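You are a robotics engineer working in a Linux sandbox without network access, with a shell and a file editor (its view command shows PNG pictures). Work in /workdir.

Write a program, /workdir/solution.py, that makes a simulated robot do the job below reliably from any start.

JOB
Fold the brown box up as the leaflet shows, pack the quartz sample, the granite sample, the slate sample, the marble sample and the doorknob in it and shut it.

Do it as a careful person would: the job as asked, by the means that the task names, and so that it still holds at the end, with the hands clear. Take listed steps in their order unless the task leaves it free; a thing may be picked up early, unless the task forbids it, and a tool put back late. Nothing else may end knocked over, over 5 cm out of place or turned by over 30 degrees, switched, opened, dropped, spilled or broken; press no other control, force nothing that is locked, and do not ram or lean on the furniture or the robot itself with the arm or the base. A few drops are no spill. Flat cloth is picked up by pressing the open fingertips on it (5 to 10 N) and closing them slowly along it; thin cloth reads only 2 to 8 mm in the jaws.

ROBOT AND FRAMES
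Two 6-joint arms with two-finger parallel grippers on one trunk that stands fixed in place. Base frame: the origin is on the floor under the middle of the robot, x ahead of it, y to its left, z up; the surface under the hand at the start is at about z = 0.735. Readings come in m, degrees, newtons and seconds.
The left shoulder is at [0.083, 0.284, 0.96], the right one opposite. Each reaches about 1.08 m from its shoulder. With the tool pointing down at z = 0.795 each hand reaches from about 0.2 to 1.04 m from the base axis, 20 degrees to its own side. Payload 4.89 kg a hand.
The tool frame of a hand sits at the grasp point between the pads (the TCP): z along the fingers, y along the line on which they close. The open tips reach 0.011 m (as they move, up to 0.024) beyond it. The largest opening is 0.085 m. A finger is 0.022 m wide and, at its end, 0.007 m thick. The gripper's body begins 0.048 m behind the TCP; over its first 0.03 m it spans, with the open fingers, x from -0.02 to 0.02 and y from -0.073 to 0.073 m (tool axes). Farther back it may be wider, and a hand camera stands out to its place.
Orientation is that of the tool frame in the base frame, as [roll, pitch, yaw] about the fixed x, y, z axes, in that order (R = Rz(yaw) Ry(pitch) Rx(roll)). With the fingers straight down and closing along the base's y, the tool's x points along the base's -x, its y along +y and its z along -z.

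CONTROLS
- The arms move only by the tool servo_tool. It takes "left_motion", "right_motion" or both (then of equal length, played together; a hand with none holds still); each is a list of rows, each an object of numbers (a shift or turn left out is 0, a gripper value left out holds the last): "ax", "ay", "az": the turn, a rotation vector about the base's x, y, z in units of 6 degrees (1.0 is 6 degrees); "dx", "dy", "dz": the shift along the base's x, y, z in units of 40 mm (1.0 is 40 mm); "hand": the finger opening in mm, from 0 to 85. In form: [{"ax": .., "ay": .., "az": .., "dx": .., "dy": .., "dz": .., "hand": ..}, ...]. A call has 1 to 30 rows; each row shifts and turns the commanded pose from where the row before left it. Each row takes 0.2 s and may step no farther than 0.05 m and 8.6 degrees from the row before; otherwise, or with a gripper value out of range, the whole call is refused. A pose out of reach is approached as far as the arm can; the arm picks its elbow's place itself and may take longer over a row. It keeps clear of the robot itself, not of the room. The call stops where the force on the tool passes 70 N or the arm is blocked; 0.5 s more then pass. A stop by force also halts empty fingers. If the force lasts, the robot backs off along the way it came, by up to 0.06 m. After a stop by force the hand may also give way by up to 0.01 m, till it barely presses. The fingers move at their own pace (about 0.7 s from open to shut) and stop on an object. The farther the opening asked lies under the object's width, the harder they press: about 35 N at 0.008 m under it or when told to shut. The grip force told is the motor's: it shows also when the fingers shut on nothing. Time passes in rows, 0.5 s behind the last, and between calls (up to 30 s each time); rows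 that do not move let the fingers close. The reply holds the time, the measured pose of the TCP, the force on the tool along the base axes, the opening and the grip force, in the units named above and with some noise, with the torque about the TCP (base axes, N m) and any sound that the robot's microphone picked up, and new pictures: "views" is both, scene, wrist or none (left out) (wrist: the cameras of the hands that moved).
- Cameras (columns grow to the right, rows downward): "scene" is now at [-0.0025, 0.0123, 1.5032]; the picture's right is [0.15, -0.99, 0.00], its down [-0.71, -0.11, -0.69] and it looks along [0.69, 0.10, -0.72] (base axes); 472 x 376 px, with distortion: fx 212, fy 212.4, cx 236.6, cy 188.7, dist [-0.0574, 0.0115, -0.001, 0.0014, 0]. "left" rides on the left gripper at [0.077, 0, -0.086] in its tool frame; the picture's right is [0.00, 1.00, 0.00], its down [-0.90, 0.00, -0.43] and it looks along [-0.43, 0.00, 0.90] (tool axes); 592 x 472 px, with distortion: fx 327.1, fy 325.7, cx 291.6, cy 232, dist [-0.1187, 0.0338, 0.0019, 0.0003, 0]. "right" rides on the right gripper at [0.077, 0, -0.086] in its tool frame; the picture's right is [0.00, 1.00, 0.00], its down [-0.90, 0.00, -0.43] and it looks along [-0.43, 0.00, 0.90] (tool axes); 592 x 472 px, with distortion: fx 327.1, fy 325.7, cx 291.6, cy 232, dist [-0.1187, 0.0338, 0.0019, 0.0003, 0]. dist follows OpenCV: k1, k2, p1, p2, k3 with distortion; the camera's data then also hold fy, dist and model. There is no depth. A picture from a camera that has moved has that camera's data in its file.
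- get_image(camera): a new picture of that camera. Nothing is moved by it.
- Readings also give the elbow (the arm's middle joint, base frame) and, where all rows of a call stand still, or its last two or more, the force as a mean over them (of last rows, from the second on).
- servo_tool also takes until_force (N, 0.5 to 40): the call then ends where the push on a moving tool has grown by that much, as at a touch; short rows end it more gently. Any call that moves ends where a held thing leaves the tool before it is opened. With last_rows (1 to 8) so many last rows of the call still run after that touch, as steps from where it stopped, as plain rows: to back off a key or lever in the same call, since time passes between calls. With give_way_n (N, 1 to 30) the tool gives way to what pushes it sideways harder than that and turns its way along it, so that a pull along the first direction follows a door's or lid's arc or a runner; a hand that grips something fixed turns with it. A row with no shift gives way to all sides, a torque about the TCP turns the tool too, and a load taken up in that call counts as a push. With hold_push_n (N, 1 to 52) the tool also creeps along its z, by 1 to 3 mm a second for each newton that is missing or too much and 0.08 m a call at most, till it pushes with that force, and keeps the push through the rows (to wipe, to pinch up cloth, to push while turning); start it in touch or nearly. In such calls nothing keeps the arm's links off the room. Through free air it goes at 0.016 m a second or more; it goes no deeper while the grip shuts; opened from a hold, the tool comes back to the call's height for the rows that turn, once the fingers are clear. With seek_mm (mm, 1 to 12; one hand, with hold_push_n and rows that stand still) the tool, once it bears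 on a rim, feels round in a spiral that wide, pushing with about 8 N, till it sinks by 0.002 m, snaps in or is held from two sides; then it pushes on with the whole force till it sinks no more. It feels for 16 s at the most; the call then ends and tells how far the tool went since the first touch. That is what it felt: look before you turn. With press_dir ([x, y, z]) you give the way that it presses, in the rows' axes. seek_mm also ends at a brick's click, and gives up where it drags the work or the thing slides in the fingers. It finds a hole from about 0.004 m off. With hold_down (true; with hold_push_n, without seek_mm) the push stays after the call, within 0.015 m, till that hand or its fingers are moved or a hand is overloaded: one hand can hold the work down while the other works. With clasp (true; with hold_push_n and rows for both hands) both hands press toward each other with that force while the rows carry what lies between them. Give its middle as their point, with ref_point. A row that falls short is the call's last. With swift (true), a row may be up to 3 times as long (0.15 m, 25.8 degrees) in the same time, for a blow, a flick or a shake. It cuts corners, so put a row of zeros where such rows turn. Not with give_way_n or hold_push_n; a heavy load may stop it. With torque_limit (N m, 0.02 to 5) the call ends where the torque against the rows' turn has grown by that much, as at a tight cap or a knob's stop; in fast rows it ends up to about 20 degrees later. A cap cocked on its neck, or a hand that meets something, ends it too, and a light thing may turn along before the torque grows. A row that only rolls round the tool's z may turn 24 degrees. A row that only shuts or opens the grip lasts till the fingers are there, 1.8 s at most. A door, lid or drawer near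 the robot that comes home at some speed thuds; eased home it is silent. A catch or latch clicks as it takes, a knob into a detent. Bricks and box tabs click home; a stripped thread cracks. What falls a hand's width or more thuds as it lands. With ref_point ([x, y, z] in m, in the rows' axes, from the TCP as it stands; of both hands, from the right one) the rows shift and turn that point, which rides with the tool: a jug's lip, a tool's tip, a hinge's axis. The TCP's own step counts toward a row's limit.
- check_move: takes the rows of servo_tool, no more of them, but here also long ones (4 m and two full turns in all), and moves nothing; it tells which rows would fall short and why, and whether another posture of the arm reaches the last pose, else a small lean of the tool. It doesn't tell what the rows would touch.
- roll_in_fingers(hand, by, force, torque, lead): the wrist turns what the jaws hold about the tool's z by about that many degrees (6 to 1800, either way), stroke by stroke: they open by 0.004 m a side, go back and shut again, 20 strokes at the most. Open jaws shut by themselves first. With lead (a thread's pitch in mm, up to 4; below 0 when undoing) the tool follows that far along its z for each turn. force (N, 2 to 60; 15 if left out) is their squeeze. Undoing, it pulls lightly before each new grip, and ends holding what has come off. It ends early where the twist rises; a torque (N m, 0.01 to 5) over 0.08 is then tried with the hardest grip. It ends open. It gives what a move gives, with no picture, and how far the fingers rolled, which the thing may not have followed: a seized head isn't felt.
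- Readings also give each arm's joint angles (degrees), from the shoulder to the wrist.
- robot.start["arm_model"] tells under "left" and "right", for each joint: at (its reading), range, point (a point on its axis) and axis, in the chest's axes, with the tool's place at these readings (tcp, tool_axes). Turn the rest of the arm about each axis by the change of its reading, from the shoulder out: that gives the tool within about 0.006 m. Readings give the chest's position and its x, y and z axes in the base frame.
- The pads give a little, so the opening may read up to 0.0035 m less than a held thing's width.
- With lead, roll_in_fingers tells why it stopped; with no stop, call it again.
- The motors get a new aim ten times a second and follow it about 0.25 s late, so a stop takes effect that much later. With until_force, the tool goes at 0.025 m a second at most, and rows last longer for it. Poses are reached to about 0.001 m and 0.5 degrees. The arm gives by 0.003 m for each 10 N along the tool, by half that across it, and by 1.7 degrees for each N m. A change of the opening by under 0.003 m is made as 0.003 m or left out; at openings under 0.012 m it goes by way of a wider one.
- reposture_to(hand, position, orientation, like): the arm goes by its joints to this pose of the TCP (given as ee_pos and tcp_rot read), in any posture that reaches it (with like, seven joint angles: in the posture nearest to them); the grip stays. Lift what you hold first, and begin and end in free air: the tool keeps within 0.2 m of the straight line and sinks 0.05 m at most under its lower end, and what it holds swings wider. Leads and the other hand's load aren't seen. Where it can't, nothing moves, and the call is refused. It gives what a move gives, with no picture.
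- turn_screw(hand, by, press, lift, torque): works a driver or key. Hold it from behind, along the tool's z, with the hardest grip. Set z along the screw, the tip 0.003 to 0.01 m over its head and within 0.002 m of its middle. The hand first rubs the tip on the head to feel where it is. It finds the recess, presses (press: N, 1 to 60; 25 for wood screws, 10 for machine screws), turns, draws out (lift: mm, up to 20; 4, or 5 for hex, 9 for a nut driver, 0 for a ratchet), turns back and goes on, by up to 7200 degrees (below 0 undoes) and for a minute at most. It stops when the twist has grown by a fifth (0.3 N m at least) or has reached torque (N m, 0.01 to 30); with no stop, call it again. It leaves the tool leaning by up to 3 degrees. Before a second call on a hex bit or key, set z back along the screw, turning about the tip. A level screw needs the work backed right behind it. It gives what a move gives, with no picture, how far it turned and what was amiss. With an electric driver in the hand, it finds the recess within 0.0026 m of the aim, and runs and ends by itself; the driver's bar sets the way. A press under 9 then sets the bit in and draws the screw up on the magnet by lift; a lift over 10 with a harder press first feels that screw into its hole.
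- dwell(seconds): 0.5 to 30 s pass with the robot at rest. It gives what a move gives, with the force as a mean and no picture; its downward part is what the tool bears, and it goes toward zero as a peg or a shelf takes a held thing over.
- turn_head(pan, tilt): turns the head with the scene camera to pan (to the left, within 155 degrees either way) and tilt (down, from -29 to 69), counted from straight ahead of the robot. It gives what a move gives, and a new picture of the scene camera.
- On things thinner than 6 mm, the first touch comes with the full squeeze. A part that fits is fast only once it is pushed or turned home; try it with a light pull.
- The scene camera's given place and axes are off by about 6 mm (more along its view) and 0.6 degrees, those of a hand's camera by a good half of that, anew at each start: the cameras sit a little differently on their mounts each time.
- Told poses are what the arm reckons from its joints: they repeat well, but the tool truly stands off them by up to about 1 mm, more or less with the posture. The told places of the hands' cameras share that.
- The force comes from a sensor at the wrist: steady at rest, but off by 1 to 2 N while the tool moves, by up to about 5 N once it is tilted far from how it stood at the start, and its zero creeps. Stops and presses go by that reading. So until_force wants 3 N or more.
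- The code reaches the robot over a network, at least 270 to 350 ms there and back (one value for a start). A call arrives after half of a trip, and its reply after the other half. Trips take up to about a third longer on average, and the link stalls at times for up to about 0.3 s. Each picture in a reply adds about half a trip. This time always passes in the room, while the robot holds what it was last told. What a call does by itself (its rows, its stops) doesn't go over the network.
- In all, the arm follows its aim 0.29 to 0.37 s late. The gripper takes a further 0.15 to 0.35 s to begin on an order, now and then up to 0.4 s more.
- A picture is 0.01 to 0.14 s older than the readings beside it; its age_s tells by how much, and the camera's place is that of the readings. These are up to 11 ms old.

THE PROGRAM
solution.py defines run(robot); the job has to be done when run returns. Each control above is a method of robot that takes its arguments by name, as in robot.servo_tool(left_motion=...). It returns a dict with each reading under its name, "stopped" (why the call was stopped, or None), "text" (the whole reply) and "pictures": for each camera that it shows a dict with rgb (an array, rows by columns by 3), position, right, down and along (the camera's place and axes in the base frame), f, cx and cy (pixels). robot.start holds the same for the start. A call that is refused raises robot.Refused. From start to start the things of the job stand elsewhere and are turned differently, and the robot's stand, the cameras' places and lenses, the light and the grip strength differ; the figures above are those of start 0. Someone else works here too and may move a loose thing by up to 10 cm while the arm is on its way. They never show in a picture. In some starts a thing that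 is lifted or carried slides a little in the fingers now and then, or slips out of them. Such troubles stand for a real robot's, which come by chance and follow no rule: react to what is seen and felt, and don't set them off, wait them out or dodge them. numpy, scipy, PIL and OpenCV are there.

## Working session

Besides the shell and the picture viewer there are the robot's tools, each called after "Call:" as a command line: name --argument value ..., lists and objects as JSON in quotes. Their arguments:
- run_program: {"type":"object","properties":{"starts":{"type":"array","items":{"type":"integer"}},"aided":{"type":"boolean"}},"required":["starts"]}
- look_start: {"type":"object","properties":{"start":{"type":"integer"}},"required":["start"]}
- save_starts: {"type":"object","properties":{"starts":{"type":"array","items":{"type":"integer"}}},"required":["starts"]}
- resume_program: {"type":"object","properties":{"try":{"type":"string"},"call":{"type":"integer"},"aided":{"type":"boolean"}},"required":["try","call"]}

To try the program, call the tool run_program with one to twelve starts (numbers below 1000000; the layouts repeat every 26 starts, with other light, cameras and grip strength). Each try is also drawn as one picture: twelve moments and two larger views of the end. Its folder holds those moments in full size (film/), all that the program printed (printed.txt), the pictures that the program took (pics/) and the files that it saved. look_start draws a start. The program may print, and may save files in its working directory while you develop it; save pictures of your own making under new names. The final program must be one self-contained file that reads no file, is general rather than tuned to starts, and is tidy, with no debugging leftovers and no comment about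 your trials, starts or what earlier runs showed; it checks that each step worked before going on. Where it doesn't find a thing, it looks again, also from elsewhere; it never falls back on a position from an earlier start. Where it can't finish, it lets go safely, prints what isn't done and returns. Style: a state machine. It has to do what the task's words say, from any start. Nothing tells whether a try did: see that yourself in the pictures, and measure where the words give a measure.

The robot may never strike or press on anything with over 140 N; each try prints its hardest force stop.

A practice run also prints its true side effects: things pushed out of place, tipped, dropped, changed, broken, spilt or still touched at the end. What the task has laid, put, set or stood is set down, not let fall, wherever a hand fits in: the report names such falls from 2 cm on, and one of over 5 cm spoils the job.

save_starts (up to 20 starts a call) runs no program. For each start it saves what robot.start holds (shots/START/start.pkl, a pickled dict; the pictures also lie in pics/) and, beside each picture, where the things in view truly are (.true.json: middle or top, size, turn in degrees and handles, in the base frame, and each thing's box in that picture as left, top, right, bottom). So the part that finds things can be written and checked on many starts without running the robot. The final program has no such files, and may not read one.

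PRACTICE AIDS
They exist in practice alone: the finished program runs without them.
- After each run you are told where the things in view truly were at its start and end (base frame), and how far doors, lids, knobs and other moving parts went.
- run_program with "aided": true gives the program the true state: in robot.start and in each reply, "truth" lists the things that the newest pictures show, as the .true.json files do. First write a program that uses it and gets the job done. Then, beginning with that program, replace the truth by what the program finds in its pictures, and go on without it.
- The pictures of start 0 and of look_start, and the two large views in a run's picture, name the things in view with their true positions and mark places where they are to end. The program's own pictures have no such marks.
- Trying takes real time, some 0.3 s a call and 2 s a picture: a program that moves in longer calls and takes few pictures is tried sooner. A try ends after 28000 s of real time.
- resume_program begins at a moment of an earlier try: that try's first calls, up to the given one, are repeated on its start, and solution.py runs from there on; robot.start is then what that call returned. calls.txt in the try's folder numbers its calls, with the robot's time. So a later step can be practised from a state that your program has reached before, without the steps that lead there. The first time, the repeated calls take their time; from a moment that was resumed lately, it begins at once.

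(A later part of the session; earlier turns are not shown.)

```bash
cd /workdir; cat dev/src/a_base.py dev/src/b_hands.py
```

```text
"""Fold the flat brown box, pack the four samples and the doorknob in it and shut it.

Lengths are in millimetres and angles in degrees. Most poses are given in the box frame: its origin is on the
table under the middle of the box's base, u points away from the robot, v toward the lid and z up.

Card springs back, so every crease is bent well past its right angle while the other hand holds the work down.
After each step a hand camera measures where the box is and how its panels stand.
"""
from collections import Counter, namedtuple
from contextlib import contextmanager
from itertools import product
import re
import weakref

import cv2
import numpy as np
from scipy import ndimage, optimize
from scipy.spatial import KDTree
from scipy.spatial.transform import Rotation

X, Y, Z = np.eye(3)
HANDS = ('left', 'right')
TABLE_Z = 735.0


class Setback(Exception):
    """A step could not be carried out."""


def sin(angle):
    return np.sin(np.radians(angle))


def cos(angle):
    return np.cos(np.radians(angle))


def vec(*parts):
    return np.array(parts, float)


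def turned(axis, angle):
    return Rotation.from_rotvec(np.asarray(axis) * np.radians(angle)).as_matrix()


def wrapped(angle, period=360):
    return (angle + period / 2) % period - period / 2


# ------------------------------------------------------------------ the box

CARD = 3.0
WALL_TOP = 51.0
Panel = namedtuple('Panel', 'parent hinge out outline')


def both_halves(half):
    return half + [(-u, v) for u, v in reversed(half)]


def cut_pattern():
    """Each panel's parent, a point of its crease, the way it extends from there and its outline, all laid flat."""
    panels = {
        'base': Panel(None, (0, 0), (0, 1), both_halves([(76.5, -81.6), (76.5, 81.6)])),
        'front wall': Panel('base', (0, -81.6), (0, -1), both_halves([(76.5, -81.6), (76.5, -129.8)])),
        'wall top': Panel('front wall', (0, -129.8), (0, -1), both_halves([(73.5, -129.8), (73.5, -136.6)])),
        'inner wall': Panel('wall top', (0, -136.6), (0, -1), both_halves(
            [(73.5, -136.6), (70.5, -183), (58, -183), (58, -185.7), (25, -185.7), (25, -183)])),
        'back wall': Panel('base', (0, 81.6), (0, 1), both_halves([(76.5, 81.6), (76.5, 129.7)])),
        'lid': Panel('back wall', (0, 129.7), (0, 1), both_halves([(72, 129.7), (72, 282.8)])),
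        'flap': Panel('lid', (0, 282.8), (0, 1), both_halves([(66.5, 282.8), (55.5, 321.5)])),
    }
    for name, s in (('near', -1), ('far', 1)):
        side = f'{name} side'
        for panel, parent, (u, v), (du, dv), outline in (
                (side, 'base', (76.5, 0), (1, 0), [(76.5, -78.3), (124.5, -78.3), (124.5, 78.3), (76.5, 78.3)]),
                (f'{name} front ear', side, (76.5, -78.3), (0, -1),
                 [(79.5, -78.3), (79.5, -138.5), (112, -138.5), (122.5, -119), (122.5, -78.3)]),
                (f'{name} back ear', side, (76.5, 78.3), (0, 1),
                 [(79.5, 78.3), (79.5, 132.5), (112, 132.5), (122.5, 113), (122.5, 78.3)]),
                (f'{name} wing', 'lid', (72, 235), (1, 0),
                 [(72, 135), (88, 142), (102, 157), (111.5, 178), (111.5, 259), (72, 275)])):
            panels[panel] = Panel(parent, (s * u, v), (s * du, dv), [(s * a, b) for a, b in outline])
    return panels


PANELS = cut_pattern()


def reach_of(name):
    """How far a panel extends from its crease."""
    panel = PANELS[name]
    return max(np.subtract(corner, panel.hinge) @ panel.out for corner in panel.outline)


class Crease(namedtuple('Crease', 'point out up')):
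    """A point of a crease, and the panel's direction and inner normal before it is bent."""

    def direction(self, angle):
        return self.out * cos(angle) + self.up * sin(angle)

    def normal(self, angle):
        return self.up * cos(angle) - self.out * sin(angle)

    def back(self, angle, radius):
        """The point on the panel's outer face at this distance from the crease."""
        return self.point + radius * self.direction(angle) - CARD / 2 * self.normal(angle)

    def moved(self, shift):
        return self._replace(point=self.point + shift)


def placing(name, angles):
    """The turn and shift that take a panel from the flat pattern to where it stands, in the box frame."""
    panel = PANELS[name]
    if panel.parent is None:
        return np.eye(3), np.zeros(3)
    turn, shift = placing(panel.parent, angles)
    bend = turned(np.cross(vec(*panel.out, 0), Z), angles.get(name, 0))
    hinge = vec(*panel.hinge, CARD / 2)
    return turn @ bend, shift + turn @ (hinge - bend @ hinge)


def crease_of(name, angles=None):
    panel = PANELS[name]
    turn, shift = placing(panel.parent, angles or {})
    return Crease(turn @ vec(*panel.hinge, CARD / 2) + shift, turn @ vec(*panel.out, 0), turn @ Z)


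class Frame(namedtuple('Frame', 'x y yaw')):
    """A frame that lies on the table."""

    @property
    def axes(self):
        return turned(Z, self.yaw)

    def to_base(self, points):
        return np.asarray(points) @ self.axes.T + vec(self.x, self.y, TABLE_Z)

    def from_base(self, points):
        return (np.asarray(points) - vec(self.x, self.y, TABLE_Z)) @ self.axes


# ------------------------------------------------------------------ the hands

Pose = namedtuple('Pose', 'tip axes opening', defaults=[0])
DOWN = turned(Y, 180)
STILL = {'dx': 0.0}
FINGER_HALF_WIDTH = 11.0
FINGER_HALF_THICKNESS = 7.0
GIVE = 0.45                 # how far the arm yields to a push, per newton
DRAG_LAG = 4.5              # how far a dragging hand moves before the card follows
SHUT_FINGERS = np.array([(x, side * np.interp(depth, [0, 25, 60], [6.5, 7.5, 28]), -depth)
                         for x in (-FINGER_HALF_WIDTH, FINGER_HALF_WIDTH) for side in (-1, 1) for depth in range(50)])


def leaning(right=0, back=0, yaw=0):
    """Fingers down, the wrist leaning to the right (-v) and back toward the robot (-u); yaw turns all of it."""
    return turned(Z, yaw) @ turned(Y, -back) @ turned(X, right) @ DOWN


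def finger_reach(opening):
    """How far the fingertips reach beyond the TCP: they swing on an arc."""
    return np.sqrt(57.5 ** 2 - (min(opening, 85) / 2 - 5.5) ** 2) - 33


def finger_at(point, axes, opening, side):
    """The pose that puts the tip of one finger (on side +-1 of the tool's y) at this point."""
    return Pose(point - side * opening / 2 * axes[:, 1], axes, opening)


def finger_hull(pose):
    """Points in and on both fingers, which thicken toward the gripper's body."""
    depths = np.arange(0, 62, 3)
    points = [(x, side * (pose.opening / 2 + share * thickness), -depth)
              for depth, thickness in zip(depths, np.interp(depths, (8, 12, 34, 41), (6.5, 11.5, 11.5, 31)))
              for x, side, share in product((-FINGER_HALF_WIDTH, 0, FINGER_HALF_WIDTH), (-1, 1), (0, 0.33, 0.67, 1))]
    return pose.tip + points @ pose.axes.T


def shifted(pose, u=0, v=0, z=0):
    return pose._replace(tip=pose.tip + vec(u, v, z))


def at_height(pose, z):
    return pose._replace(tip=vec(*pose.tip[:2], z))


class Hands:
    """Moves the fingertips along paths that are given in a frame on the table."""

    def __init__(self, robot):
        self.robot, self.reply, self.frame = robot, robot.start, Frame(0, 0, 0)
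        self.aim, self.told_opening, self.clicks = {}, {}, 0
        for hand in HANDS:
            self.aim[hand] = self.tcp(hand)
            self.told_opening[hand] = min(round(self.opening(hand)), 85)

    def call(self, control, **arguments):
        self.reply = getattr(self.robot, control)(**arguments)
        self.clicks += sum(line.count('click') for line in self.reply['text'].splitlines() if line.startswith('heard'))
        return self.reply

    def tcp(self, hand):
        axes = Rotation.from_euler('xyz', self.reply[hand + '_tcp_rot'], degrees=True).as_matrix()
        return 1000 * np.array(self.reply[hand + '_ee_pos']), axes

    def opening(self, hand):
        return 1000 * self.reply[hand + '_opening']

    def grips(self, hand):
        return self.reply[hand + '_gripper_force'] > 10 and self.opening(hand) > 4

    def force(self, hand):
        return np.array(self.reply[hand + '_ft_force']) @ self.frame.axes

    def pose(self, hand):
        """Where the hand is, with the opening that it was last told."""
        position, axes = self.tcp(hand)
        opening = self.told_opening[hand]
        tip = self.frame.from_base(position + finger_reach(opening) * axes[:, 2])
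        return Pose(tip, self.frame.axes.T @ axes, opening)

    def target(self, pose):
        axes = self.frame.axes @ pose.axes
        return self.frame.to_base(pose.tip) - finger_reach(pose.opening) * axes[:, 2], axes

    def rows(self, paths, step, turn):
        """Rows that take the hands through their paths in step, and the row at which each waypoint is reached."""
        legs = {}
        for hand, path in paths.items():
            stops = [self.aim[hand]] + [self.target(pose) for pose in path]
            legs[hand] = [(b[0] - a[0], Rotation.from_matrix(b[1] @ a[1].T).as_rotvec(degrees=True))
                          for a, b in zip(stops, stops[1:])]
        counts = np.max([[max(1, np.linalg.norm(shift) / step, np.linalg.norm(spin) / turn) for shift, spin in leg]
                         for leg in legs.values()], axis=0)
        counts = np.ceil(counts).astype(int)
        rows = {hand: [] for hand in paths}
        for hand, path in paths.items():
            opening = self.told_opening[hand]
            for pose, (shift, spin), count in zip(path, legs[hand], counts):
                row = dict(zip(('dx', 'dy', 'dz', 'ax', 'ay', 'az'), (np.r_[shift / 40, spin / 6] / count).tolist()))
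                first = row if pose.opening == opening else dict(row, hand=float(pose.opening))
                rows[hand] += [first] + [row] * (count - 1)
                opening = pose.opening
        return rows, np.cumsum(counts)

    def play(self, rows, options):
        """Returns None if all rows ran as asked, else the number of the row in which they stopped, and why."""
        total = len(next(iter(rows.values())))
        for first in range(0, total, 30):
            motions = {hand + '_motion': part[first:first + 30] for hand, part in rows.items()}
            reply = self.call('servo_tool', **motions, **options)
            if reply['stopped']:
                row = re.search(r'row (\d+)', reply['stopped'])
                return first + (int(row.group(1)) if row else 1), reply['stopped']
            if 'out of reach' in reply['text']:
                return first + 30, 'out of reach'
        return None

    def move(self, step=45, turn=8, rest=0, carrying=False, touch=None, **paths):
        """Runs through the hands' waypoints; returns False if a touch or the loss of the load ended it early."""
        for _ in range(4):
            rows, ends = self.rows(paths, step, turn)
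            stop = self.play({hand: part + [STILL] * rest for hand, part in rows.items()},
                             {'until_force': touch} if touch else {})
            if stop is None:
                for hand, path in paths.items():
                    self.aim[hand], self.told_opening[hand] = self.target(path[-1]), path[-1].opening
                return True
            row, reason = stop
            leg = min(np.searchsorted(ends, row), len(ends) - 1)
            for hand, path in paths.items():
                self.aim[hand], self.told_opening[hand] = self.tcp(hand), path[leg].opening
            if 'held thing' in reason:
                if carrying and not all(map(self.grips, paths)):
                    return False
            elif reason != 'out of reach':
                if touch and 'limit' not in reason:
                    return False
                break
            paths = {hand: path[leg:] for hand, path in paths.items()}
        raise Setback(reason)

    def go(self, hand, *path, **how):
        return self.move(**{hand: path}, **how)

    def settle(self, hand, *path, **how):
        """A move that ends at rest in free air, where the aim can be set right after a press."""
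        self.go(hand, *path, rest=1, **how)
        if np.linalg.norm(self.aim[hand][0] - self.tcp(hand)[0]) > 1.5:
            self.aim[hand] = self.tcp(hand)

    def rise(self, hand, height):
        pose = self.pose(hand)
        self.settle(hand, at_height(pose, max(pose.tip[2], height)))

    def grip(self, hand, opening):
        self.call('servo_tool', **{hand + '_motion': [{'hand': float(opening)}]})
        self.told_opening[hand] = opening
        return self.opening(hand)

    def wait(self, seconds):
        if seconds:
            self.call('dwell', seconds=seconds)

    def hold_down(self, hand, newtons=35):
        """Presses down from just above the card and keeps pressing until this hand moves again."""
        self.call('servo_tool', **{hand + '_motion': [STILL] * 6},
                  hold_push_n=newtons, hold_down=True, press_dir=[0, 0, -1])
        self.bear(hand)
        if self.force(hand)[2] < 0.7 * newtons - 2:
            raise Setback(f'the {hand} hand does not bear on anything')

    def gather(self, hand, newtons=8):
        """Presses the open fingertips on cloth and closes them slowly along it."""
        self.hold_down(hand, newtons)
        openings = [*np.arange(self.told_opening[hand] - 6, 12, -6), 0, 0, 0, 0]
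        self.call('servo_tool', **{hand + '_motion': [{'hand': float(opening)} for opening in openings]},
                  hold_push_n=newtons, press_dir=[0, 0, -1])
        self.told_opening[hand] = 0
        self.bear(hand)

    def drag(self, goal, newtons=10, **presses):
        """Presses the fingertips on the card below them and slides it along until the frame lies at the goal."""
        start, change = np.array(self.frame), np.subtract(goal, self.frame)
        count = int(np.clip(max(np.hypot(*change[:2]) / 7, abs(change[2]) / 1.5), 3, 21))
        stops = [Frame(*(start + share * change)) for share in np.linspace(0, 1, count + 1)[1:]]
        paths = {hand: [pose._replace(tip=self.frame.from_base(stop.to_base(pose.tip)),
                                      axes=self.frame.axes.T @ stop.axes @ pose.axes) for stop in stops]
                 for hand, pose in presses.items()}
        for hand, path in paths.items():
            travel = path[-1].tip - presses[hand].tip
            path.append(shifted(path[-1], *travel * (0.07 + DRAG_LAG / (np.linalg.norm(travel) + 0.5))))
        rows, _ = self.rows(paths, 45, 8)
        self.call('servo_tool', **{hand + '_motion': [STILL] * 6 + rows[hand] + [STILL] * 2 for hand in rows},
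                  hold_push_n=newtons, press_dir=[0, 0, -1])
        self.frame = goal
        for hand in presses:
            self.bear(hand)

    def bear(self, hand):
        """Takes note that a press has left the arm's aim below the place where its hand is."""
        position, axes = self.tcp(hand)
        self.aim[hand] = position - GIVE * self.force(hand)[2] * Z, axes

    def picture(self, hand):
        """A picture from the hand's camera; with a grainy camera, the mean of several."""
        picture = self.robot.get_image(camera=hand)['pictures'][hand]
        rgb = picture['rgb'].astype(np.float32)
        grain = np.median(np.abs(rgb - cv2.GaussianBlur(rgb, (0, 0), 1.5))[:250]) / rgb[:250].mean()
        more = [self.robot.get_image(camera=hand)['pictures'][hand]['rgb'] for _ in range(min(3, int(8000 * grain ** 2)))]
        return dict(picture, rgb=np.mean([rgb] + more, axis=0, dtype=np.float32))
```

```bash
cd /workdir; cat dev/src/c_vision.py
```

```text
# ------------------------------------------------------------------ seeing lines

SLANTS = np.arange(0, 180, 15)
BROWN, BLUE = -0.22, -0.73      # limits of a colour's warmth, counted from that of card and wood


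def tints(rgb, floor):
    """Log brightness, redness and yellowness."""
    red, green, blue = np.moveaxis(np.log(rgb + floor), -1, 0)
    return np.dstack([green, red - green, green - blue])


def bell(slant, length, width):
    """A filter that smooths along a line of this slant, and each tap's distance from that line."""
    row, column = np.mgrid[-10:11, -10:11]
    along, across = column * cos(slant) + row * sin(slant), row * cos(slant) - column * sin(slant)
    weights = np.exp(-((along / length) ** 2 + (across / width) ** 2) / 2)
    return weights / weights.sum(), across


def beside(image, slant, distance):
    return [np.roll(image, (round(way * cos(slant)), round(-way * sin(slant))), (0, 1)) for way in (-distance, distance)]


def sharp_steps(image, slant):
    """The height of the colour step across a line of this slant; soft slopes, such as shadows, count little."""
    weights = np.multiply(*bell(slant, 3.5, 1))
    steps = np.linalg.norm(cv2.filter2D(image, -1, weights / weights[weights > 0].sum()), axis=-1)
    return np.maximum(steps - np.minimum(*beside(steps, slant, 3.4)), 0)


def dashed_lines(image, slant):
    """How strongly a narrow line of this slant is dashed, as the cut edge of corrugated card is."""
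    ripple = np.abs(cv2.filter2D(image, -1, bell(slant, 0.8, 0.8)[0] - bell(slant, 3, 0.8)[0]))
    ripple = cv2.filter2D(ripple, -1, bell(slant, 5, 0.9)[0])
    return np.maximum(ripple - np.maximum(*beside(ripple, slant, 4.5)), 0)


def clear_of_gripper(shape, opening):
    """The part of a hand camera's picture that its own fingers do not hide."""
    mask, inner = np.pad(np.ones(np.subtract(shape, 2), np.uint8), 1), 1.3 * opening
    top = 264 + inner / 7
    finger = np.array([(inner - 9, top), (inner + 42, top), (inner + 70, 330), (305, 430 - 0.7 * inner), (305, 480),
                       (-5, 480), (-5, 415), (inner - 32, 415), (inner - 20, 300)])
    for side in (-1, 1):
        cv2.fillPoly(mask, [(finger * (side, 1) + (shape[1] / 2 - 2, 0)).astype(np.int32)], 0)
    return mask > 0


class View:
    """A hand camera's picture. Its mount is the camera's error: a shift and a turn in its own axes."""

    def __init__(self, hand, picture, opening, mount):
        self.hand = hand
        self.told = 1000 * np.array(picture['position']), np.transpose([picture[k] for k in ('right', 'down', 'along')])
        self.focus, self.centre = vec(picture['f'], picture['fy']), vec(picture['cx'], picture['cy'])
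        self.distortion = picture['dist']
        self.remount(mount)
        rgb = picture['rgb']
        self.clear = clear_of_gripper(rgb.shape[:2], opening)
        self.colour = tints(cv2.GaussianBlur(rgb, (0, 0), 2), 4)
        self.colour -= np.median(self.colour[self.clear & (self.colour[..., 1:].sum(-1) > 0.3)], axis=0)
        self.warmth, self.greenness = self.colour[..., 2] + self.colour[..., 1], self.colour[..., 2] - self.colour[..., 1]
        brown = self.clear & ndimage.binary_erosion(self.warmth > BROWN, iterations=3)
        weighted = tints(rgb, 15) * np.float32([1, 3, 2])
        steps = np.array([sharp_steps(weighted, slant) for slant in SLANTS])
        faint = 0.025 + 1.5 * np.percentile(steps[:, brown], 80)
        self.outlines = Cue(self, steps, 2 * faint, self.clear)
        self.card_outlines = Cue(self, steps, faint, brown)
        self.dashes = Cue(self, np.array([dashed_lines(weighted[..., 0], slant) for slant in SLANTS]), 0.015, brown)

    def remount(self, mount):
        position, axes = self.told
        self.position = position + axes @ mount[:3]
        self.axes = axes @ Rotation.from_rotvec(mount[3:], degrees=True).as_matrix()

    def project(self, points):
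        local = (points - self.position) @ self.axes
        depth = np.maximum(local[..., 2], 20)
        x, y = local[..., 0] / depth, local[..., 1] / depth
        k1, k2, p1, p2, k3 = self.distortion
        square = x * x + y * y
        gain = 1 + square * (k1 + square * (k2 + square * k3)) + 2 * (p1 * y + p2 * x)
        return np.stack([x * gain + p2 * square, y * gain + p1 * square], axis=-1) * self.focus + self.centre

    def cells(self, pixels):
        rows, columns = self.clear.shape
        return (np.clip(pixels[..., 1] + 0.5, 0, rows - 1).astype(int),
                np.clip(pixels[..., 0] + 0.5, 0, columns - 1).astype(int))

    def at(self, image, points):
        """What a map of the picture holds at these points."""
        return image[self.cells(self.project(points))]


class Cue:
    """How strongly a view shows one kind of line at each slant and pixel. A model's edge is a pair of near points."""

    def __init__(self, view, strength, faint, mask):
        self.view, self.strength, self.faint = weakref.proxy(view), strength, faint
        self.mask = ndimage.binary_erosion(mask, iterations=2)
        self.spread = {0: np.rint(255 * self.clarity(strength)).astype(np.uint8)}

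    def lines(self, edges):
        """The pixel, direction and slant number of each edge."""
        ends = self.view.project(edges)
        direction = ends[..., 1, :] - ends[..., 0, :]
        slant = np.rint(np.arctan2(direction[..., 1], direction[..., 0]) / np.pi * len(SLANTS)).astype(int)
        return ends[..., 0, :] + direction / 2, direction, slant % len(SLANTS)

    def shares(self, edges):
        """Edges that fall on one another in the picture share one vote."""
        pixels = self.lines(edges)[0]
        return 1 / np.maximum(KDTree(pixels).query_ball_point(pixels, 5, return_length=True), 1)

    def clarity(self, strength):
        return strength / (strength + self.faint)

    def support(self, edges, slack=1):
        """From -0.5 to 0.5: whether the picture shows each edge within slack pixels; 0 where it cannot tell."""
        if slack not in self.spread:
            kernel = np.ones((2 * slack + 1,) * 2, np.uint8)
            self.spread[slack] = np.array([cv2.dilate(layer, kernel) for layer in self.spread[0]])
        pixels, _, slant = self.lines(edges)
        rows, columns = self.view.cells(pixels)
        return (self.spread[slack][slant, rows, columns] / 255 - 0.5) * self.mask[rows, columns]

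    def nearest(self, edges, reach):
        """For each edge: the pixel of the line that the picture shows nearby, its normal and its weight."""
        pixels, direction, slant = self.lines(edges)
        normal = direction[:, ::-1] * (-1, 1) / (np.linalg.norm(direction, axis=1, keepdims=True) + 1e-6)
        offsets = np.arange(-reach - 1, reach + 1.1, 0.5)
        probes = pixels[:, None] + offsets[:, None] * normal[:, None]
        profile = ndimage.map_coordinates(
            self.strength, [slant[:, None] + 0 * offsets, probes[..., 1], probes[..., 0]], order=1)
        before, here, after = profile[:, :-4], profile[:, 2:-2], profile[:, 4:]
        merit = self.clarity(here) * (here > before) * (here >= after) * np.exp(-(offsets[2:-2] / reach) ** 2)
        best = np.arange(len(edges)), merit.argmax(axis=1)
        bend = np.minimum(before[best] - 2 * here[best] + after[best], -1e-6)
        offset = offsets[2:-2][best[1]] + np.clip((before[best] - after[best]) / (2 * bend), -0.5, 0.5)
        weight = self.clarity(here[best]) ** 2 * (merit[best] > 0) * self.mask[self.view.cells(pixels)]
        return pixels + offset[:, None] * normal, normal, weight * self.shares(edges)


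def grid(*ranges):
    return np.stack(np.meshgrid(*ranges, indexing='ij'), axis=-1).reshape(-1, len(ranges))


def around(reach, step):
    return np.arange(-np.ceil(reach / step), np.ceil(reach / step) + 1) * step


def edges_along(corners, spacing):
    """Edges spread over the sides of a polygon."""
    edges = []
    for start, end in zip(np.array(corners, float), np.roll(corners, -1, axis=0)):
        length = np.linalg.norm(end - start)
        count = round(length / spacing)
        edges += [start + (end - start) * ((k + 0.5) / count + vec(-1, 1) / length)[:, None] for k in range(count)]
    return np.array(edges)


def laid_at(points, frames):
    """The points of a shape in the base frame, for each of many frames."""
    frames = np.reshape(frames, (-1,) + (1,) * (points.ndim - 1) + (3,))
    c, s, (u, v, z) = cos(frames[..., 2]), sin(frames[..., 2]), np.moveaxis(points, -1, 0)
    return np.stack([frames[..., 0] + c * u - s * v, frames[..., 1] + s * u + c * v, TABLE_Z + z + 0 * c], axis=-1)


def laid(shape, frame):
    """A shape is a list of cues, each with the edges that it should show."""
    return [(cue, frame.to_base(edges)) for cue, edges in shape]


def votes(shape, slack=1):
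    return np.concatenate([cue.support(edges, slack) * cue.shares(edges) for cue, edges in shape])


def fit_of(shape):
    """The mean support of those edges that can be judged, lessened if they are few."""
    judged = sum((cue.support(edges) != 0) @ cue.shares(edges) for cue, edges in shape)
    return votes(shape).sum() / max(judged, 20)


def search(shape, guess, reach, swing, step):
    """The frame within reach and swing of a guess at which a shape is best borne out, from coarse to fine."""
    view, outline = shape[0][0].view, shape[0][1]
    pivot = outline.mean(axis=(0, 1)) * (1, 1, 0)
    middle, radius = guess.to_base(pivot), np.sqrt(2 * np.mean((outline - pivot)[..., :2] ** 2))
    steps, scale = vec(step, step, np.degrees(step / radius)), view.focus[0] / np.linalg.norm(view.position - middle)
    frames = vec(*middle[:2], guess.yaw) + grid(around(reach, step), around(reach, step), around(swing, steps[2]))
    parts = [(cue, edges - pivot, cue.shares(guess.to_base(edges))) for cue, edges in shape]
    while True:
        skip, slack = 1 + len(outline) * len(frames) // 3000000, round(0.55 * steps[0] * scale)
        scores = [sum(cue.support(laid_at(edges[::skip], some), slack) @ shares[::skip] for cue, edges, shares in parts)
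                  for some in np.array_split(frames, 1 + len(frames) // 300)]
        frames = frames[np.argsort(-np.concatenate(scores))[:30]]
        if steps[0] < 1:
            x, y, yaw = frames[0]
            return Frame(*(vec(x, y, 0) - turned(Z, yaw) @ pivot)[:2], yaw)
        steps /= 2
        frames = np.unique((frames[:, None] + grid(*[(-1, 0, 1)] * 3) * steps).reshape(-1, 3).round(4), axis=0)


def adjust(shape_for, guess, expected, leeway):
    """Least squares: the numbers for which shape_for(numbers), in the base frame, lies on the pictures' lines."""
    def pixels(numbers):
        return np.concatenate([cue.lines(edges)[0] for cue, edges in shape_for(numbers)])

    numbers, stiffness = np.array(guess, float), np.asarray(leeway, float) ** -2
    for reach in (3, 3, 2, 2, 2):
        found = [cue.nearest(edges, reach) for cue, edges in shape_for(numbers)]
        targets, normals, weights = map(np.concatenate, zip(*found))
        here = pixels(numbers)
        misses = np.sum((targets - here) * normals, axis=1)
        slopes = np.array([np.sum((pixels(numbers + 0.1 * unit) - here) * normals, axis=1) / 0.1
                           for unit in np.eye(len(numbers))])
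        weighted = slopes * weights / (1 + (2.5 * misses / reach) ** 2)
        numbers += np.linalg.solve(weighted @ slopes.T + np.diag(stiffness),
                                   weighted @ misses + stiffness * (expected - numbers))
    return numbers


# ------------------------------------------------------------------ seeing the box

SLOTS = [[(s * u, v) for u, v in ((23.5, -78), (60, -78), (60, -73.5), (23.5, -73.5))] for s in (-1, 1)]
NUMBER = {name: number for number, name in enumerate(PANELS)}


def lineage(name):
    return [name] + lineage(PANELS[name].parent) if name else []


class BoxModel:
    """The edges of both faces of each panel and the dashed middle of its cut edges, and which of them can be seen."""

    CORNER, FINENESS = vec(-130, -190), 3

    def __init__(self):
        self.pattern = np.full((520 * self.FINENESS, 260 * self.FINENESS), -1, np.int8)
        outlines = [(NUMBER[name], panel.outline) for name, panel in PANELS.items()]
        for number, outline in outlines + [(-1, slot) for slot in SLOTS]:
            cv2.fillPoly(self.pattern, [np.rint((outline - self.CORNER) * self.FINENESS).astype(np.int32)], number)
        parts = [(number, edges_along([(u, v, z) for u, v in outline], 6))
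                 for number, outline in outlines + [(NUMBER['base'], slot) for slot in SLOTS] for z in (0, 1.5, CARD)]
        flat = np.concatenate([edges for _, edges in parts])
        owner = np.concatenate([[number] * len(edges) for number, edges in parts])
        middle, along = flat.mean(axis=1), (flat[:, 1] - flat[:, 0]) / 2
        neighbours = np.array([self.panel_at(middle + side * np.cross(along, Z)) for side in (-1, 1)])
        crease = np.where(neighbours.min(axis=0) >= 0, neighbours.max(axis=0), -1)
        inner_corner, dashed = (crease >= 0) & (middle[:, 2] == CARD), middle[:, 2] == 1.5
        flat[inner_corner] += np.array([vec(*panel.out, 0) for panel in PANELS.values()])[owner[inner_corner], None] * 1.6
        keep = np.where(dashed, (crease < 0) & (np.abs(along[:, 1]) > 0.7), ~inner_corner | (crease == owner))
        self.flat, self.owner, self.crease, self.dashed = flat[keep], owner[keep], crease[keep], dashed[keep]

    def panel_at(self, points):
        cells = np.clip(np.rint((points[..., :2] - self.CORNER) * self.FINENESS), 0,
                        np.subtract(self.pattern.shape[::-1], 1)).astype(int)
        return self.pattern[cells[..., 1], cells[..., 0]]

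    def posed(self, angles):
        """Each panel's turn and shift, and all edges in the box frame."""
        turns, shifts = map(np.array, zip(*[placing(name, angles) for name in PANELS]))
        return turns, shifts, self.flat @ turns[self.owner].transpose(0, 2, 1) + shifts[self.owner, None]

    def in_sight(self, view, panels, frame, angles):
        """For each cue, the numbers of those edges of the panels that it should show."""
        turns, shifts, edges = self.posed(angles)
        folded = np.array([abs(angles[name]) > 25 for name in PANELS] + [True])
        chosen = np.flatnonzero(np.isin(self.owner, [NUMBER[name] for name in panels]) & folded[self.crease])
        starts = (edges[chosen].mean(axis=1) - shifts[:, None]) @ turns
        rays = (frame.from_base(view.position) - shifts[:, None]) @ turns - starts
        rays /= np.linalg.norm(rays, axis=-1, keepdims=True)
        hidden = self.dashed[chosen] & (np.abs(rays[self.owner[chosen], np.arange(len(chosen)), 2]) > 0.75)
        for face in (0, CARD):
            way = (face - starts[..., 2]) / (rays[..., 2] + 1e-9)
            met = self.panel_at(starts + way[..., None] * rays) == np.arange(len(PANELS))[:, None]
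            hidden |= np.any(met & (way > 0.5), axis=0)
        chosen = chosen[~hidden]
        return [(view.card_outlines, chosen[~self.dashed[chosen]]), (view.dashes, chosen[self.dashed[chosen]])]

    def shape(self, sight, angles):
        edges = self.posed(angles)[2]
        return [(cue, edges[chosen]) for cue, chosen in sight if len(chosen)]


# ------------------------------------------------------------------ seeing the things

BOARD = 8.0
SURE_FIT, LIKELY_FIT, LEAST_FIT = 0.15, 0.1, 0.05
Solid = namedtuple('Solid', 'kind length width middle top foot')
Thing = namedtuple('Thing', 'solid frame floor fit look')


def block(kind, size, pitch=0, roll=0, lift=0):
    """A block that rests on its lowest corner: the height of its middle and the corners of its top and foot."""
    turn, half = turned(Y, pitch) @ turned(X, roll), np.divide(size, 2)
    middle = lift + np.abs(turn[2]) @ half
    return Solid(kind, *size[:2], middle,
                 *[half * [(1, -1, z), (1, 1, z), (-1, 1, z), (-1, -1, z)] @ turn.T + middle * Z for z in (1, -1)])


def upright_knob(lift=0):
    rim = np.array([(15.5 * cos(angle), 15.5 * sin(angle), lift) for angle in range(0, 360, 15)])
    return Solid('knob', 32, 32, lift + 10, rim + 21 * Z, rim)


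FLAT, ON_EDGE = (56, 36, 20), (56, 20, 36)
UPRIGHT = (block('sample', FLAT), upright_knob())
TOPPLED = (*[block('sample', FLAT, lift=lift) for lift in (20, 49)],
           *[block('sample', ON_EDGE, lift=lift) for lift in (0, 20)], upright_knob(lift=20))
LEANING = (*[block('sample', FLAT, pitch=pitch) for pitch in (12, 24, 36)],
           *[block('sample', FLAT, roll=roll, lift=lift) for roll, lift in ((15, 0), (35, 0), (35, 20))],
           *[block('sample', ON_EDGE, roll=25, lift=lift) for lift in (0, 20)])

# What is to be packed: each thing's kind, and the brightness and greenness that tell it from the others.
THINGS = {'quartz sample': ('sample', (0.7, 0)), 'granite sample': ('sample', (-0.7, 0)),
          'slate sample': ('sample', (0.1, 0)), 'marble sample': ('sample', (0.2, 0.25)), 'doorknob': ('knob', (0, 0.4))}


def tinted_like(view, solid, points):
    """Whether the picture has the colour of brass, or of stone, at these points."""
    warmth, clear = view.at(view.warmth, points), view.at(view.clear, points)
    if solid.kind == 'knob':
        return clear & (warmth > BROWN) & (view.at(view.greenness, points) > 0.24)
    return clear & (warmth < BROWN) & (warmth > BLUE - 0.08)


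def fit_solid(view, solid, spot):
    """The thing that lies about this spot, on the blue board or on something brown."""
    top, foot = edges_along(solid.top, 4), edges_along(solid.foot, 4)
    swing = 0 if solid.length == solid.width else 180 if np.ptp(solid.top[:, 2]) > 1 else 90
    frame = search([(view.outlines, top + BOARD / 2 * Z)], Frame(*spot, 0), 8, swing, 4)
    outward, sight = np.cross(top[:, 1] - top[:, 0], Z) / 2, frame.from_base(view.position) - foot[:, 0]
    facing = np.sum(outward * sight, axis=1) / sight[:, 2]
    ground = np.median(view.at(view.warmth, frame.to_base(foot[:, 0] + 5 * outward + BOARD / 2 * Z)[facing > -0.2]))
    floor = BOARD if ground < BROWN - 0.2 else CARD / 2
    top, foot = top + floor * Z, foot + floor * Z
    shape = [(view.outlines, np.r_[top, foot[facing > 0.3]])]
    frame = search(shape, frame, 4, 0, 2)
    frame = Frame(*adjust(lambda numbers: laid(shape, Frame(*numbers)), frame, frame, (3, 3, 3)))
    support, side = view.outlines.support(frame.to_base(top)), np.rint(np.arctan2(*outward.T[:2]) / np.pi * 2) % 4
    middle = top.mean(axis=(0, 1))
    face = frame.to_base(np.concatenate([middle + share * (top[:, 0] - middle) for share in (0.3, 0.6, 0.85)]))
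    fit = (support.mean() + min(support[side == k].mean() for k in range(4))) / 2
    fit -= max(0, 0.7 - tinted_like(view, solid, face).mean())
    if floor == BOARD:
        fit -= 2 * max(0, 0.1 + ground - np.median(view.at(view.warmth, face)))
    look = np.percentile(view.at(view.colour[..., 0], face), 10), np.median(view.at(view.greenness, face))
    return Thing(solid, frame, floor, fit, vec(*look))


def apart(thing, spot):
    return np.hypot(*np.subtract(thing.frame[:2], spot[:2]))


def distinct(found):
    """The surest things first, and of those that overlap only the surest."""
    kept = []
    for thing in sorted(found, key=lambda thing: -thing.fit):
        if all(apart(thing, other.frame) > 32 for other in kept):
            kept.append(thing)
    return kept


def fit_solids(view, solids, spots):
    """Fits each solid at each spot that has its colour."""
    for solid in solids:
        tops = np.c_[spots, np.full(len(spots), TABLE_Z + solid.top[:, 2].mean() + BOARD / 2)]
        tinted = tinted_like(view, solid, tops[:, None] + grid((-6, 0, 6), (-6, 0, 6), (0,))).mean(axis=1)
        yield from (fit_solid(view, solid, spot) for spot in spots[tinted > 0.8])


def named(found, names):
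    """Gives the surest of the things found the names that suit their kinds and looks best."""
    things = {}
    for kind in ('sample', 'knob'):
        alike = [name for name in names if THINGS[name][0] == kind]
        best = [thing for thing in found if thing.solid.kind == kind][:len(alike)]
        costs = [[np.sum(((thing.look - THINGS[name][1]) * (1, 3)) ** 2) for name in alike] for thing in best]
        pairs = optimize.linear_sum_assignment(np.reshape(costs, (len(best), len(alike))))
        things.update({alike[column]: best[row] for row, column in zip(*pairs)})
    return things


Snag = namedtuple('Snag', 'end depth tip handle')


class Eyes:
    """What is known of the cameras' mounts, the table's edge, the box's place and its panels' angles."""

    MOUNT_LEEWAY = (3, 3, 5, 0.35, 0.35, 0.35)
    GOOD_FIT = 0.15
    TABLE_THICKNESS = 27.0

    def __init__(self):
        self.box = BoxModel()
        self.edge, self.frame, self.fit, self.angles = None, None, 0, dict.fromkeys(PANELS, 0.0)
        self.mounts, self.falls = {hand: np.zeros(6) for hand in HANDS}, []

    def shape(self, view, panels, frame, angles):
        return self.box.shape(self.box.in_sight(view, panels, frame, angles), angles)

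    def scan(self, view, name, panels, frame, angles):
        """The angle of a panel at which the box's edges are best borne out."""
        def score(angle, slack):
            shape = self.shape(view, panels, frame, {**angles, name: angle})
            return votes(laid(shape, frame), slack).sum() - abs(angle - angles[name]) / 80

        step = min(4, 150 / reach_of(name))
        rough = sorted(np.arange(-70 if name.endswith(' ear') else 0, 135, step), key=lambda angle: -score(angle, 2))[:5]
        fine = np.unique(np.add.outer(rough, around(step / 2, step / 4)).round(3))
        return max(fine, key=lambda angle: score(angle, 0))

    def locate(self, shape):
        """Where a shape lies: near where it was, unless it fits clearly better farther off."""
        near, far = search(shape, self.frame, 9, 3, 3), search(shape, self.frame, 120, 45, 8)
        return far if votes(laid(shape, far)).sum() > votes(laid(shape, near)).sum() + 3 else near

    def measure(self, view, names, panels, case):
        """Searches for the box, then for the named panels' angles; returns how well all that fits, too."""
        def placed_without(unknown):
            return [panel for panel in panels if not set(lineage(panel)) & set(unknown)]

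        def shape_for(numbers):
            return laid(self.box.shape(sight, {**angles, **dict(zip(names, numbers[3:]))}), Frame(*numbers[:3]))

        angles = {**self.angles, **case}
        frame = self.locate(self.shape(view, placed_without(names), self.frame, angles))
        for done, name in enumerate(names, 1):
            angles[name] = self.scan(view, name, placed_without(names[done:]), frame, angles)
        sight = self.box.in_sight(view, panels, frame, angles)
        guess = vec(*frame, *[angles[name] for name in names])
        numbers = adjust(shape_for, guess, guess, [3, 3, 1] + [3] * len(names))
        return fit_of(shape_for(numbers)), Frame(*numbers[:3]), {**angles, **dict(zip(names, numbers[3:]))}

    def track(self, view, names, panels, cases, least_fit):
        """Measures the box's place and the named panels' angles. Each case is a guess at how other panels stand."""
        self.fit, frame, angles = max((self.measure(view, names, panels, case) for case in cases),
                                      key=lambda result: result[0])
        if self.fit > least_fit:
            self.frame = frame
            self.angles.update(angles)
        return self.fit > least_fit

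    def find_blank(self, view):
        """Finds the flat box anywhere on the robot's left."""
        guess = self.frame or Frame(760, 190, 0)
        return self.calibrate([view], search(self.shape(view, PANELS, guess, self.angles), guess, 220, 50, 10))

    def calibrate(self, views, frame):
        """Fits the box's place and the cameras' mounts to views of the box, which lies about at frame."""
        def shape_for(numbers):
            for view in views:
                view.remount(numbers[3:].reshape(2, 6)[HANDS.index(view.hand)])
            return laid(sum(shapes, []), Frame(*numbers[:3]))

        def pixels(shape):
            return np.concatenate([cue.lines(edges)[0] for cue, edges in shape]).ravel()

        def misses(numbers):
            return np.r_[(pixels(shape_for(numbers)) - seen) / 10, (numbers - expected) / leeway]

        def best_match(view, shape):
            """The shape's pixels where it matches best, with the camera a little nearer or farther."""
            matches = []
            for depth in around(10, 5):
                view.remount(vec(0, 0, depth, 0, 0, 0))
                placed = laid(shape, search(shape, frame, 16, 3, 4))
                matches.append((votes(placed).sum(), pixels(placed)))
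            return max(matches, key=lambda match: match[0])[1]

        shapes = [self.shape(view, PANELS, frame, self.angles) for view in views]
        seen = np.concatenate([best_match(view, shape) for view, shape in zip(views, shapes)])
        expected, leeway = vec(*frame, *np.zeros(12)), vec(10, 10, 3, *self.MOUNT_LEEWAY * 2)
        numbers = optimize.least_squares(misses, expected, x_scale=leeway, max_nfev=5).x
        for _ in range(2):
            numbers = adjust(shape_for, numbers, expected, leeway)
        self.fit = min(fit_of([part]) for part in shape_for(numbers) if part[0] is part[0].view.card_outlines)
        if self.fit > self.GOOD_FIT:
            self.frame, self.mounts = Frame(*numbers[:3]), dict(zip(HANDS, numbers[3:].reshape(2, 6)))
        return self.fit > self.GOOD_FIT

    def find_edge(self, view):
        """Finds the x of the table's near edge: a long line beyond which the picture is redder."""
        camera = view.position
        xs = self.edge + around(35, 1.0) if self.edge else camera[0] + np.arange(-80.0, 300)
        points = grid(xs, camera[1] + around(330, 4), (TABLE_Z,)).reshape(len(xs), -1, 3)
        on_box = ndimage.binary_dilation(self.box.panel_at(self.frame.from_base(points)) >= 0, np.ones((9, 5)))
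        bare = view.at(view.clear & (view.warmth > BROWN - 0.3), points) & ~on_box
        bare = ndimage.binary_erosion(bare, np.ones((17, 1)))
        redness = ndimage.uniform_filter1d(view.at(view.colour[..., 1], points), 8, axis=0)
        step = np.clip(np.roll(redness, -6, axis=0) - np.roll(redness, 6, axis=0), -0.05, 0.08) / 0.08
        line = view.outlines.support(points[:, :, None] + np.outer((-1, 1), Y), 0) + 0.5
        merit = np.prod([(part * bare).sum(axis=1) / np.maximum(bare.sum(axis=1), 25) for part in (step, line)], axis=0)
        if merit.max() > 0.12:
            seen = xs[merit.argmax()]
            self.edge = seen + max(0, seen - camera[0]) * self.TABLE_THICKNESS / (camera[2] - TABLE_Z)
        return merit.max() > 0.12

    def cloth_on_blank(self, view):
        """Where blue cloth reaches onto the flat box's far edge: at the lid's end (1) and at the tray's (-1)."""
        points = grid(np.arange(30, 200, 2), np.arange(0, 350, 2), (CARD,)).reshape(85, -1, 3)
        u, v = points[..., 0], points[..., 1]
        blue = ndimage.binary_opening(view.at(view.clear & (view.warmth < BLUE), self.frame.to_base(points)))
        card = ndimage.binary_dilation(self.box.panel_at(points) >= 0)
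        depth = 2 * (ndimage.distance_transform_edt(card) - ndimage.distance_transform_edt(~card))
        snags = []
        for end in (1, -1):
            touching = blue & (depth > -5) & (end * (v - 135) > 0)
            if touching.sum() > 5:
                deepest = depth[touching].max()
                tip = points[touching & (depth > deepest - 3)].mean(axis=0)
                across = v[blue & (np.abs(u - tip[0] - 28) < 3) & (np.abs(v - tip[1]) < 75)]
                border = end * np.max(end * across, initial=end * tip[1])
                snags.append(Snag(end, deepest, tip, vec(tip[0] + 36, border - end * 25, 0)))
        return snags

    def solids(self, view, spots, least_fit, scatter=np.inf):
        """All samples and knobs that lie about any of these spots. Within scatter of a fall they may lie anyhow."""
        found = [thing for thing in fit_solids(view, UPRIGHT, spots) if thing.fit > least_fit]
        spots = spots[[any(np.hypot(*(spot - fall)) < scatter for fall in self.falls) for spot in spots]]
        for solids, doubt in ((TOPPLED, 0.03), (LEANING, 0.06)):
            plain = [thing for thing in found if thing.fit > 0.25]
            spots = spots[[all(apart(thing, spot) > 20 for thing in plain) for spot in spots]]
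            found += [thing._replace(fit=thing.fit - doubt) for thing in fit_solids(view, solids, spots)
                      if thing.fit - doubt > SURE_FIT]
        return distinct(found)

    def things(self, view):
        """The samples and knobs that the view shows outside the box."""
        spots = grid(self.edge + np.arange(6, 350, 12), view.position[1] + around(250, 12))
        outside = np.abs(self.frame.from_base(np.c_[spots, np.zeros(len(spots))])[:, :2]).max(axis=1) > 72
        return self.solids(view, spots[outside], LIKELY_FIT, scatter=90)

    def contents(self, view):
        return self.solids(view, self.frame.to_base(grid(around(60, 12), around(60, 12), (0,)))[:, :2], SURE_FIT)

    def closer(self, view, thing):
        """The thing as a close view shows it, or None if it is no longer there."""
        found = self.solids(view, thing.frame[:2] + grid(around(20, 10), around(20, 10)), LEAST_FIT)
        return next((near for near in found if near.solid.kind == thing.solid.kind and apart(near, thing.frame) < 25),
                    None)
```

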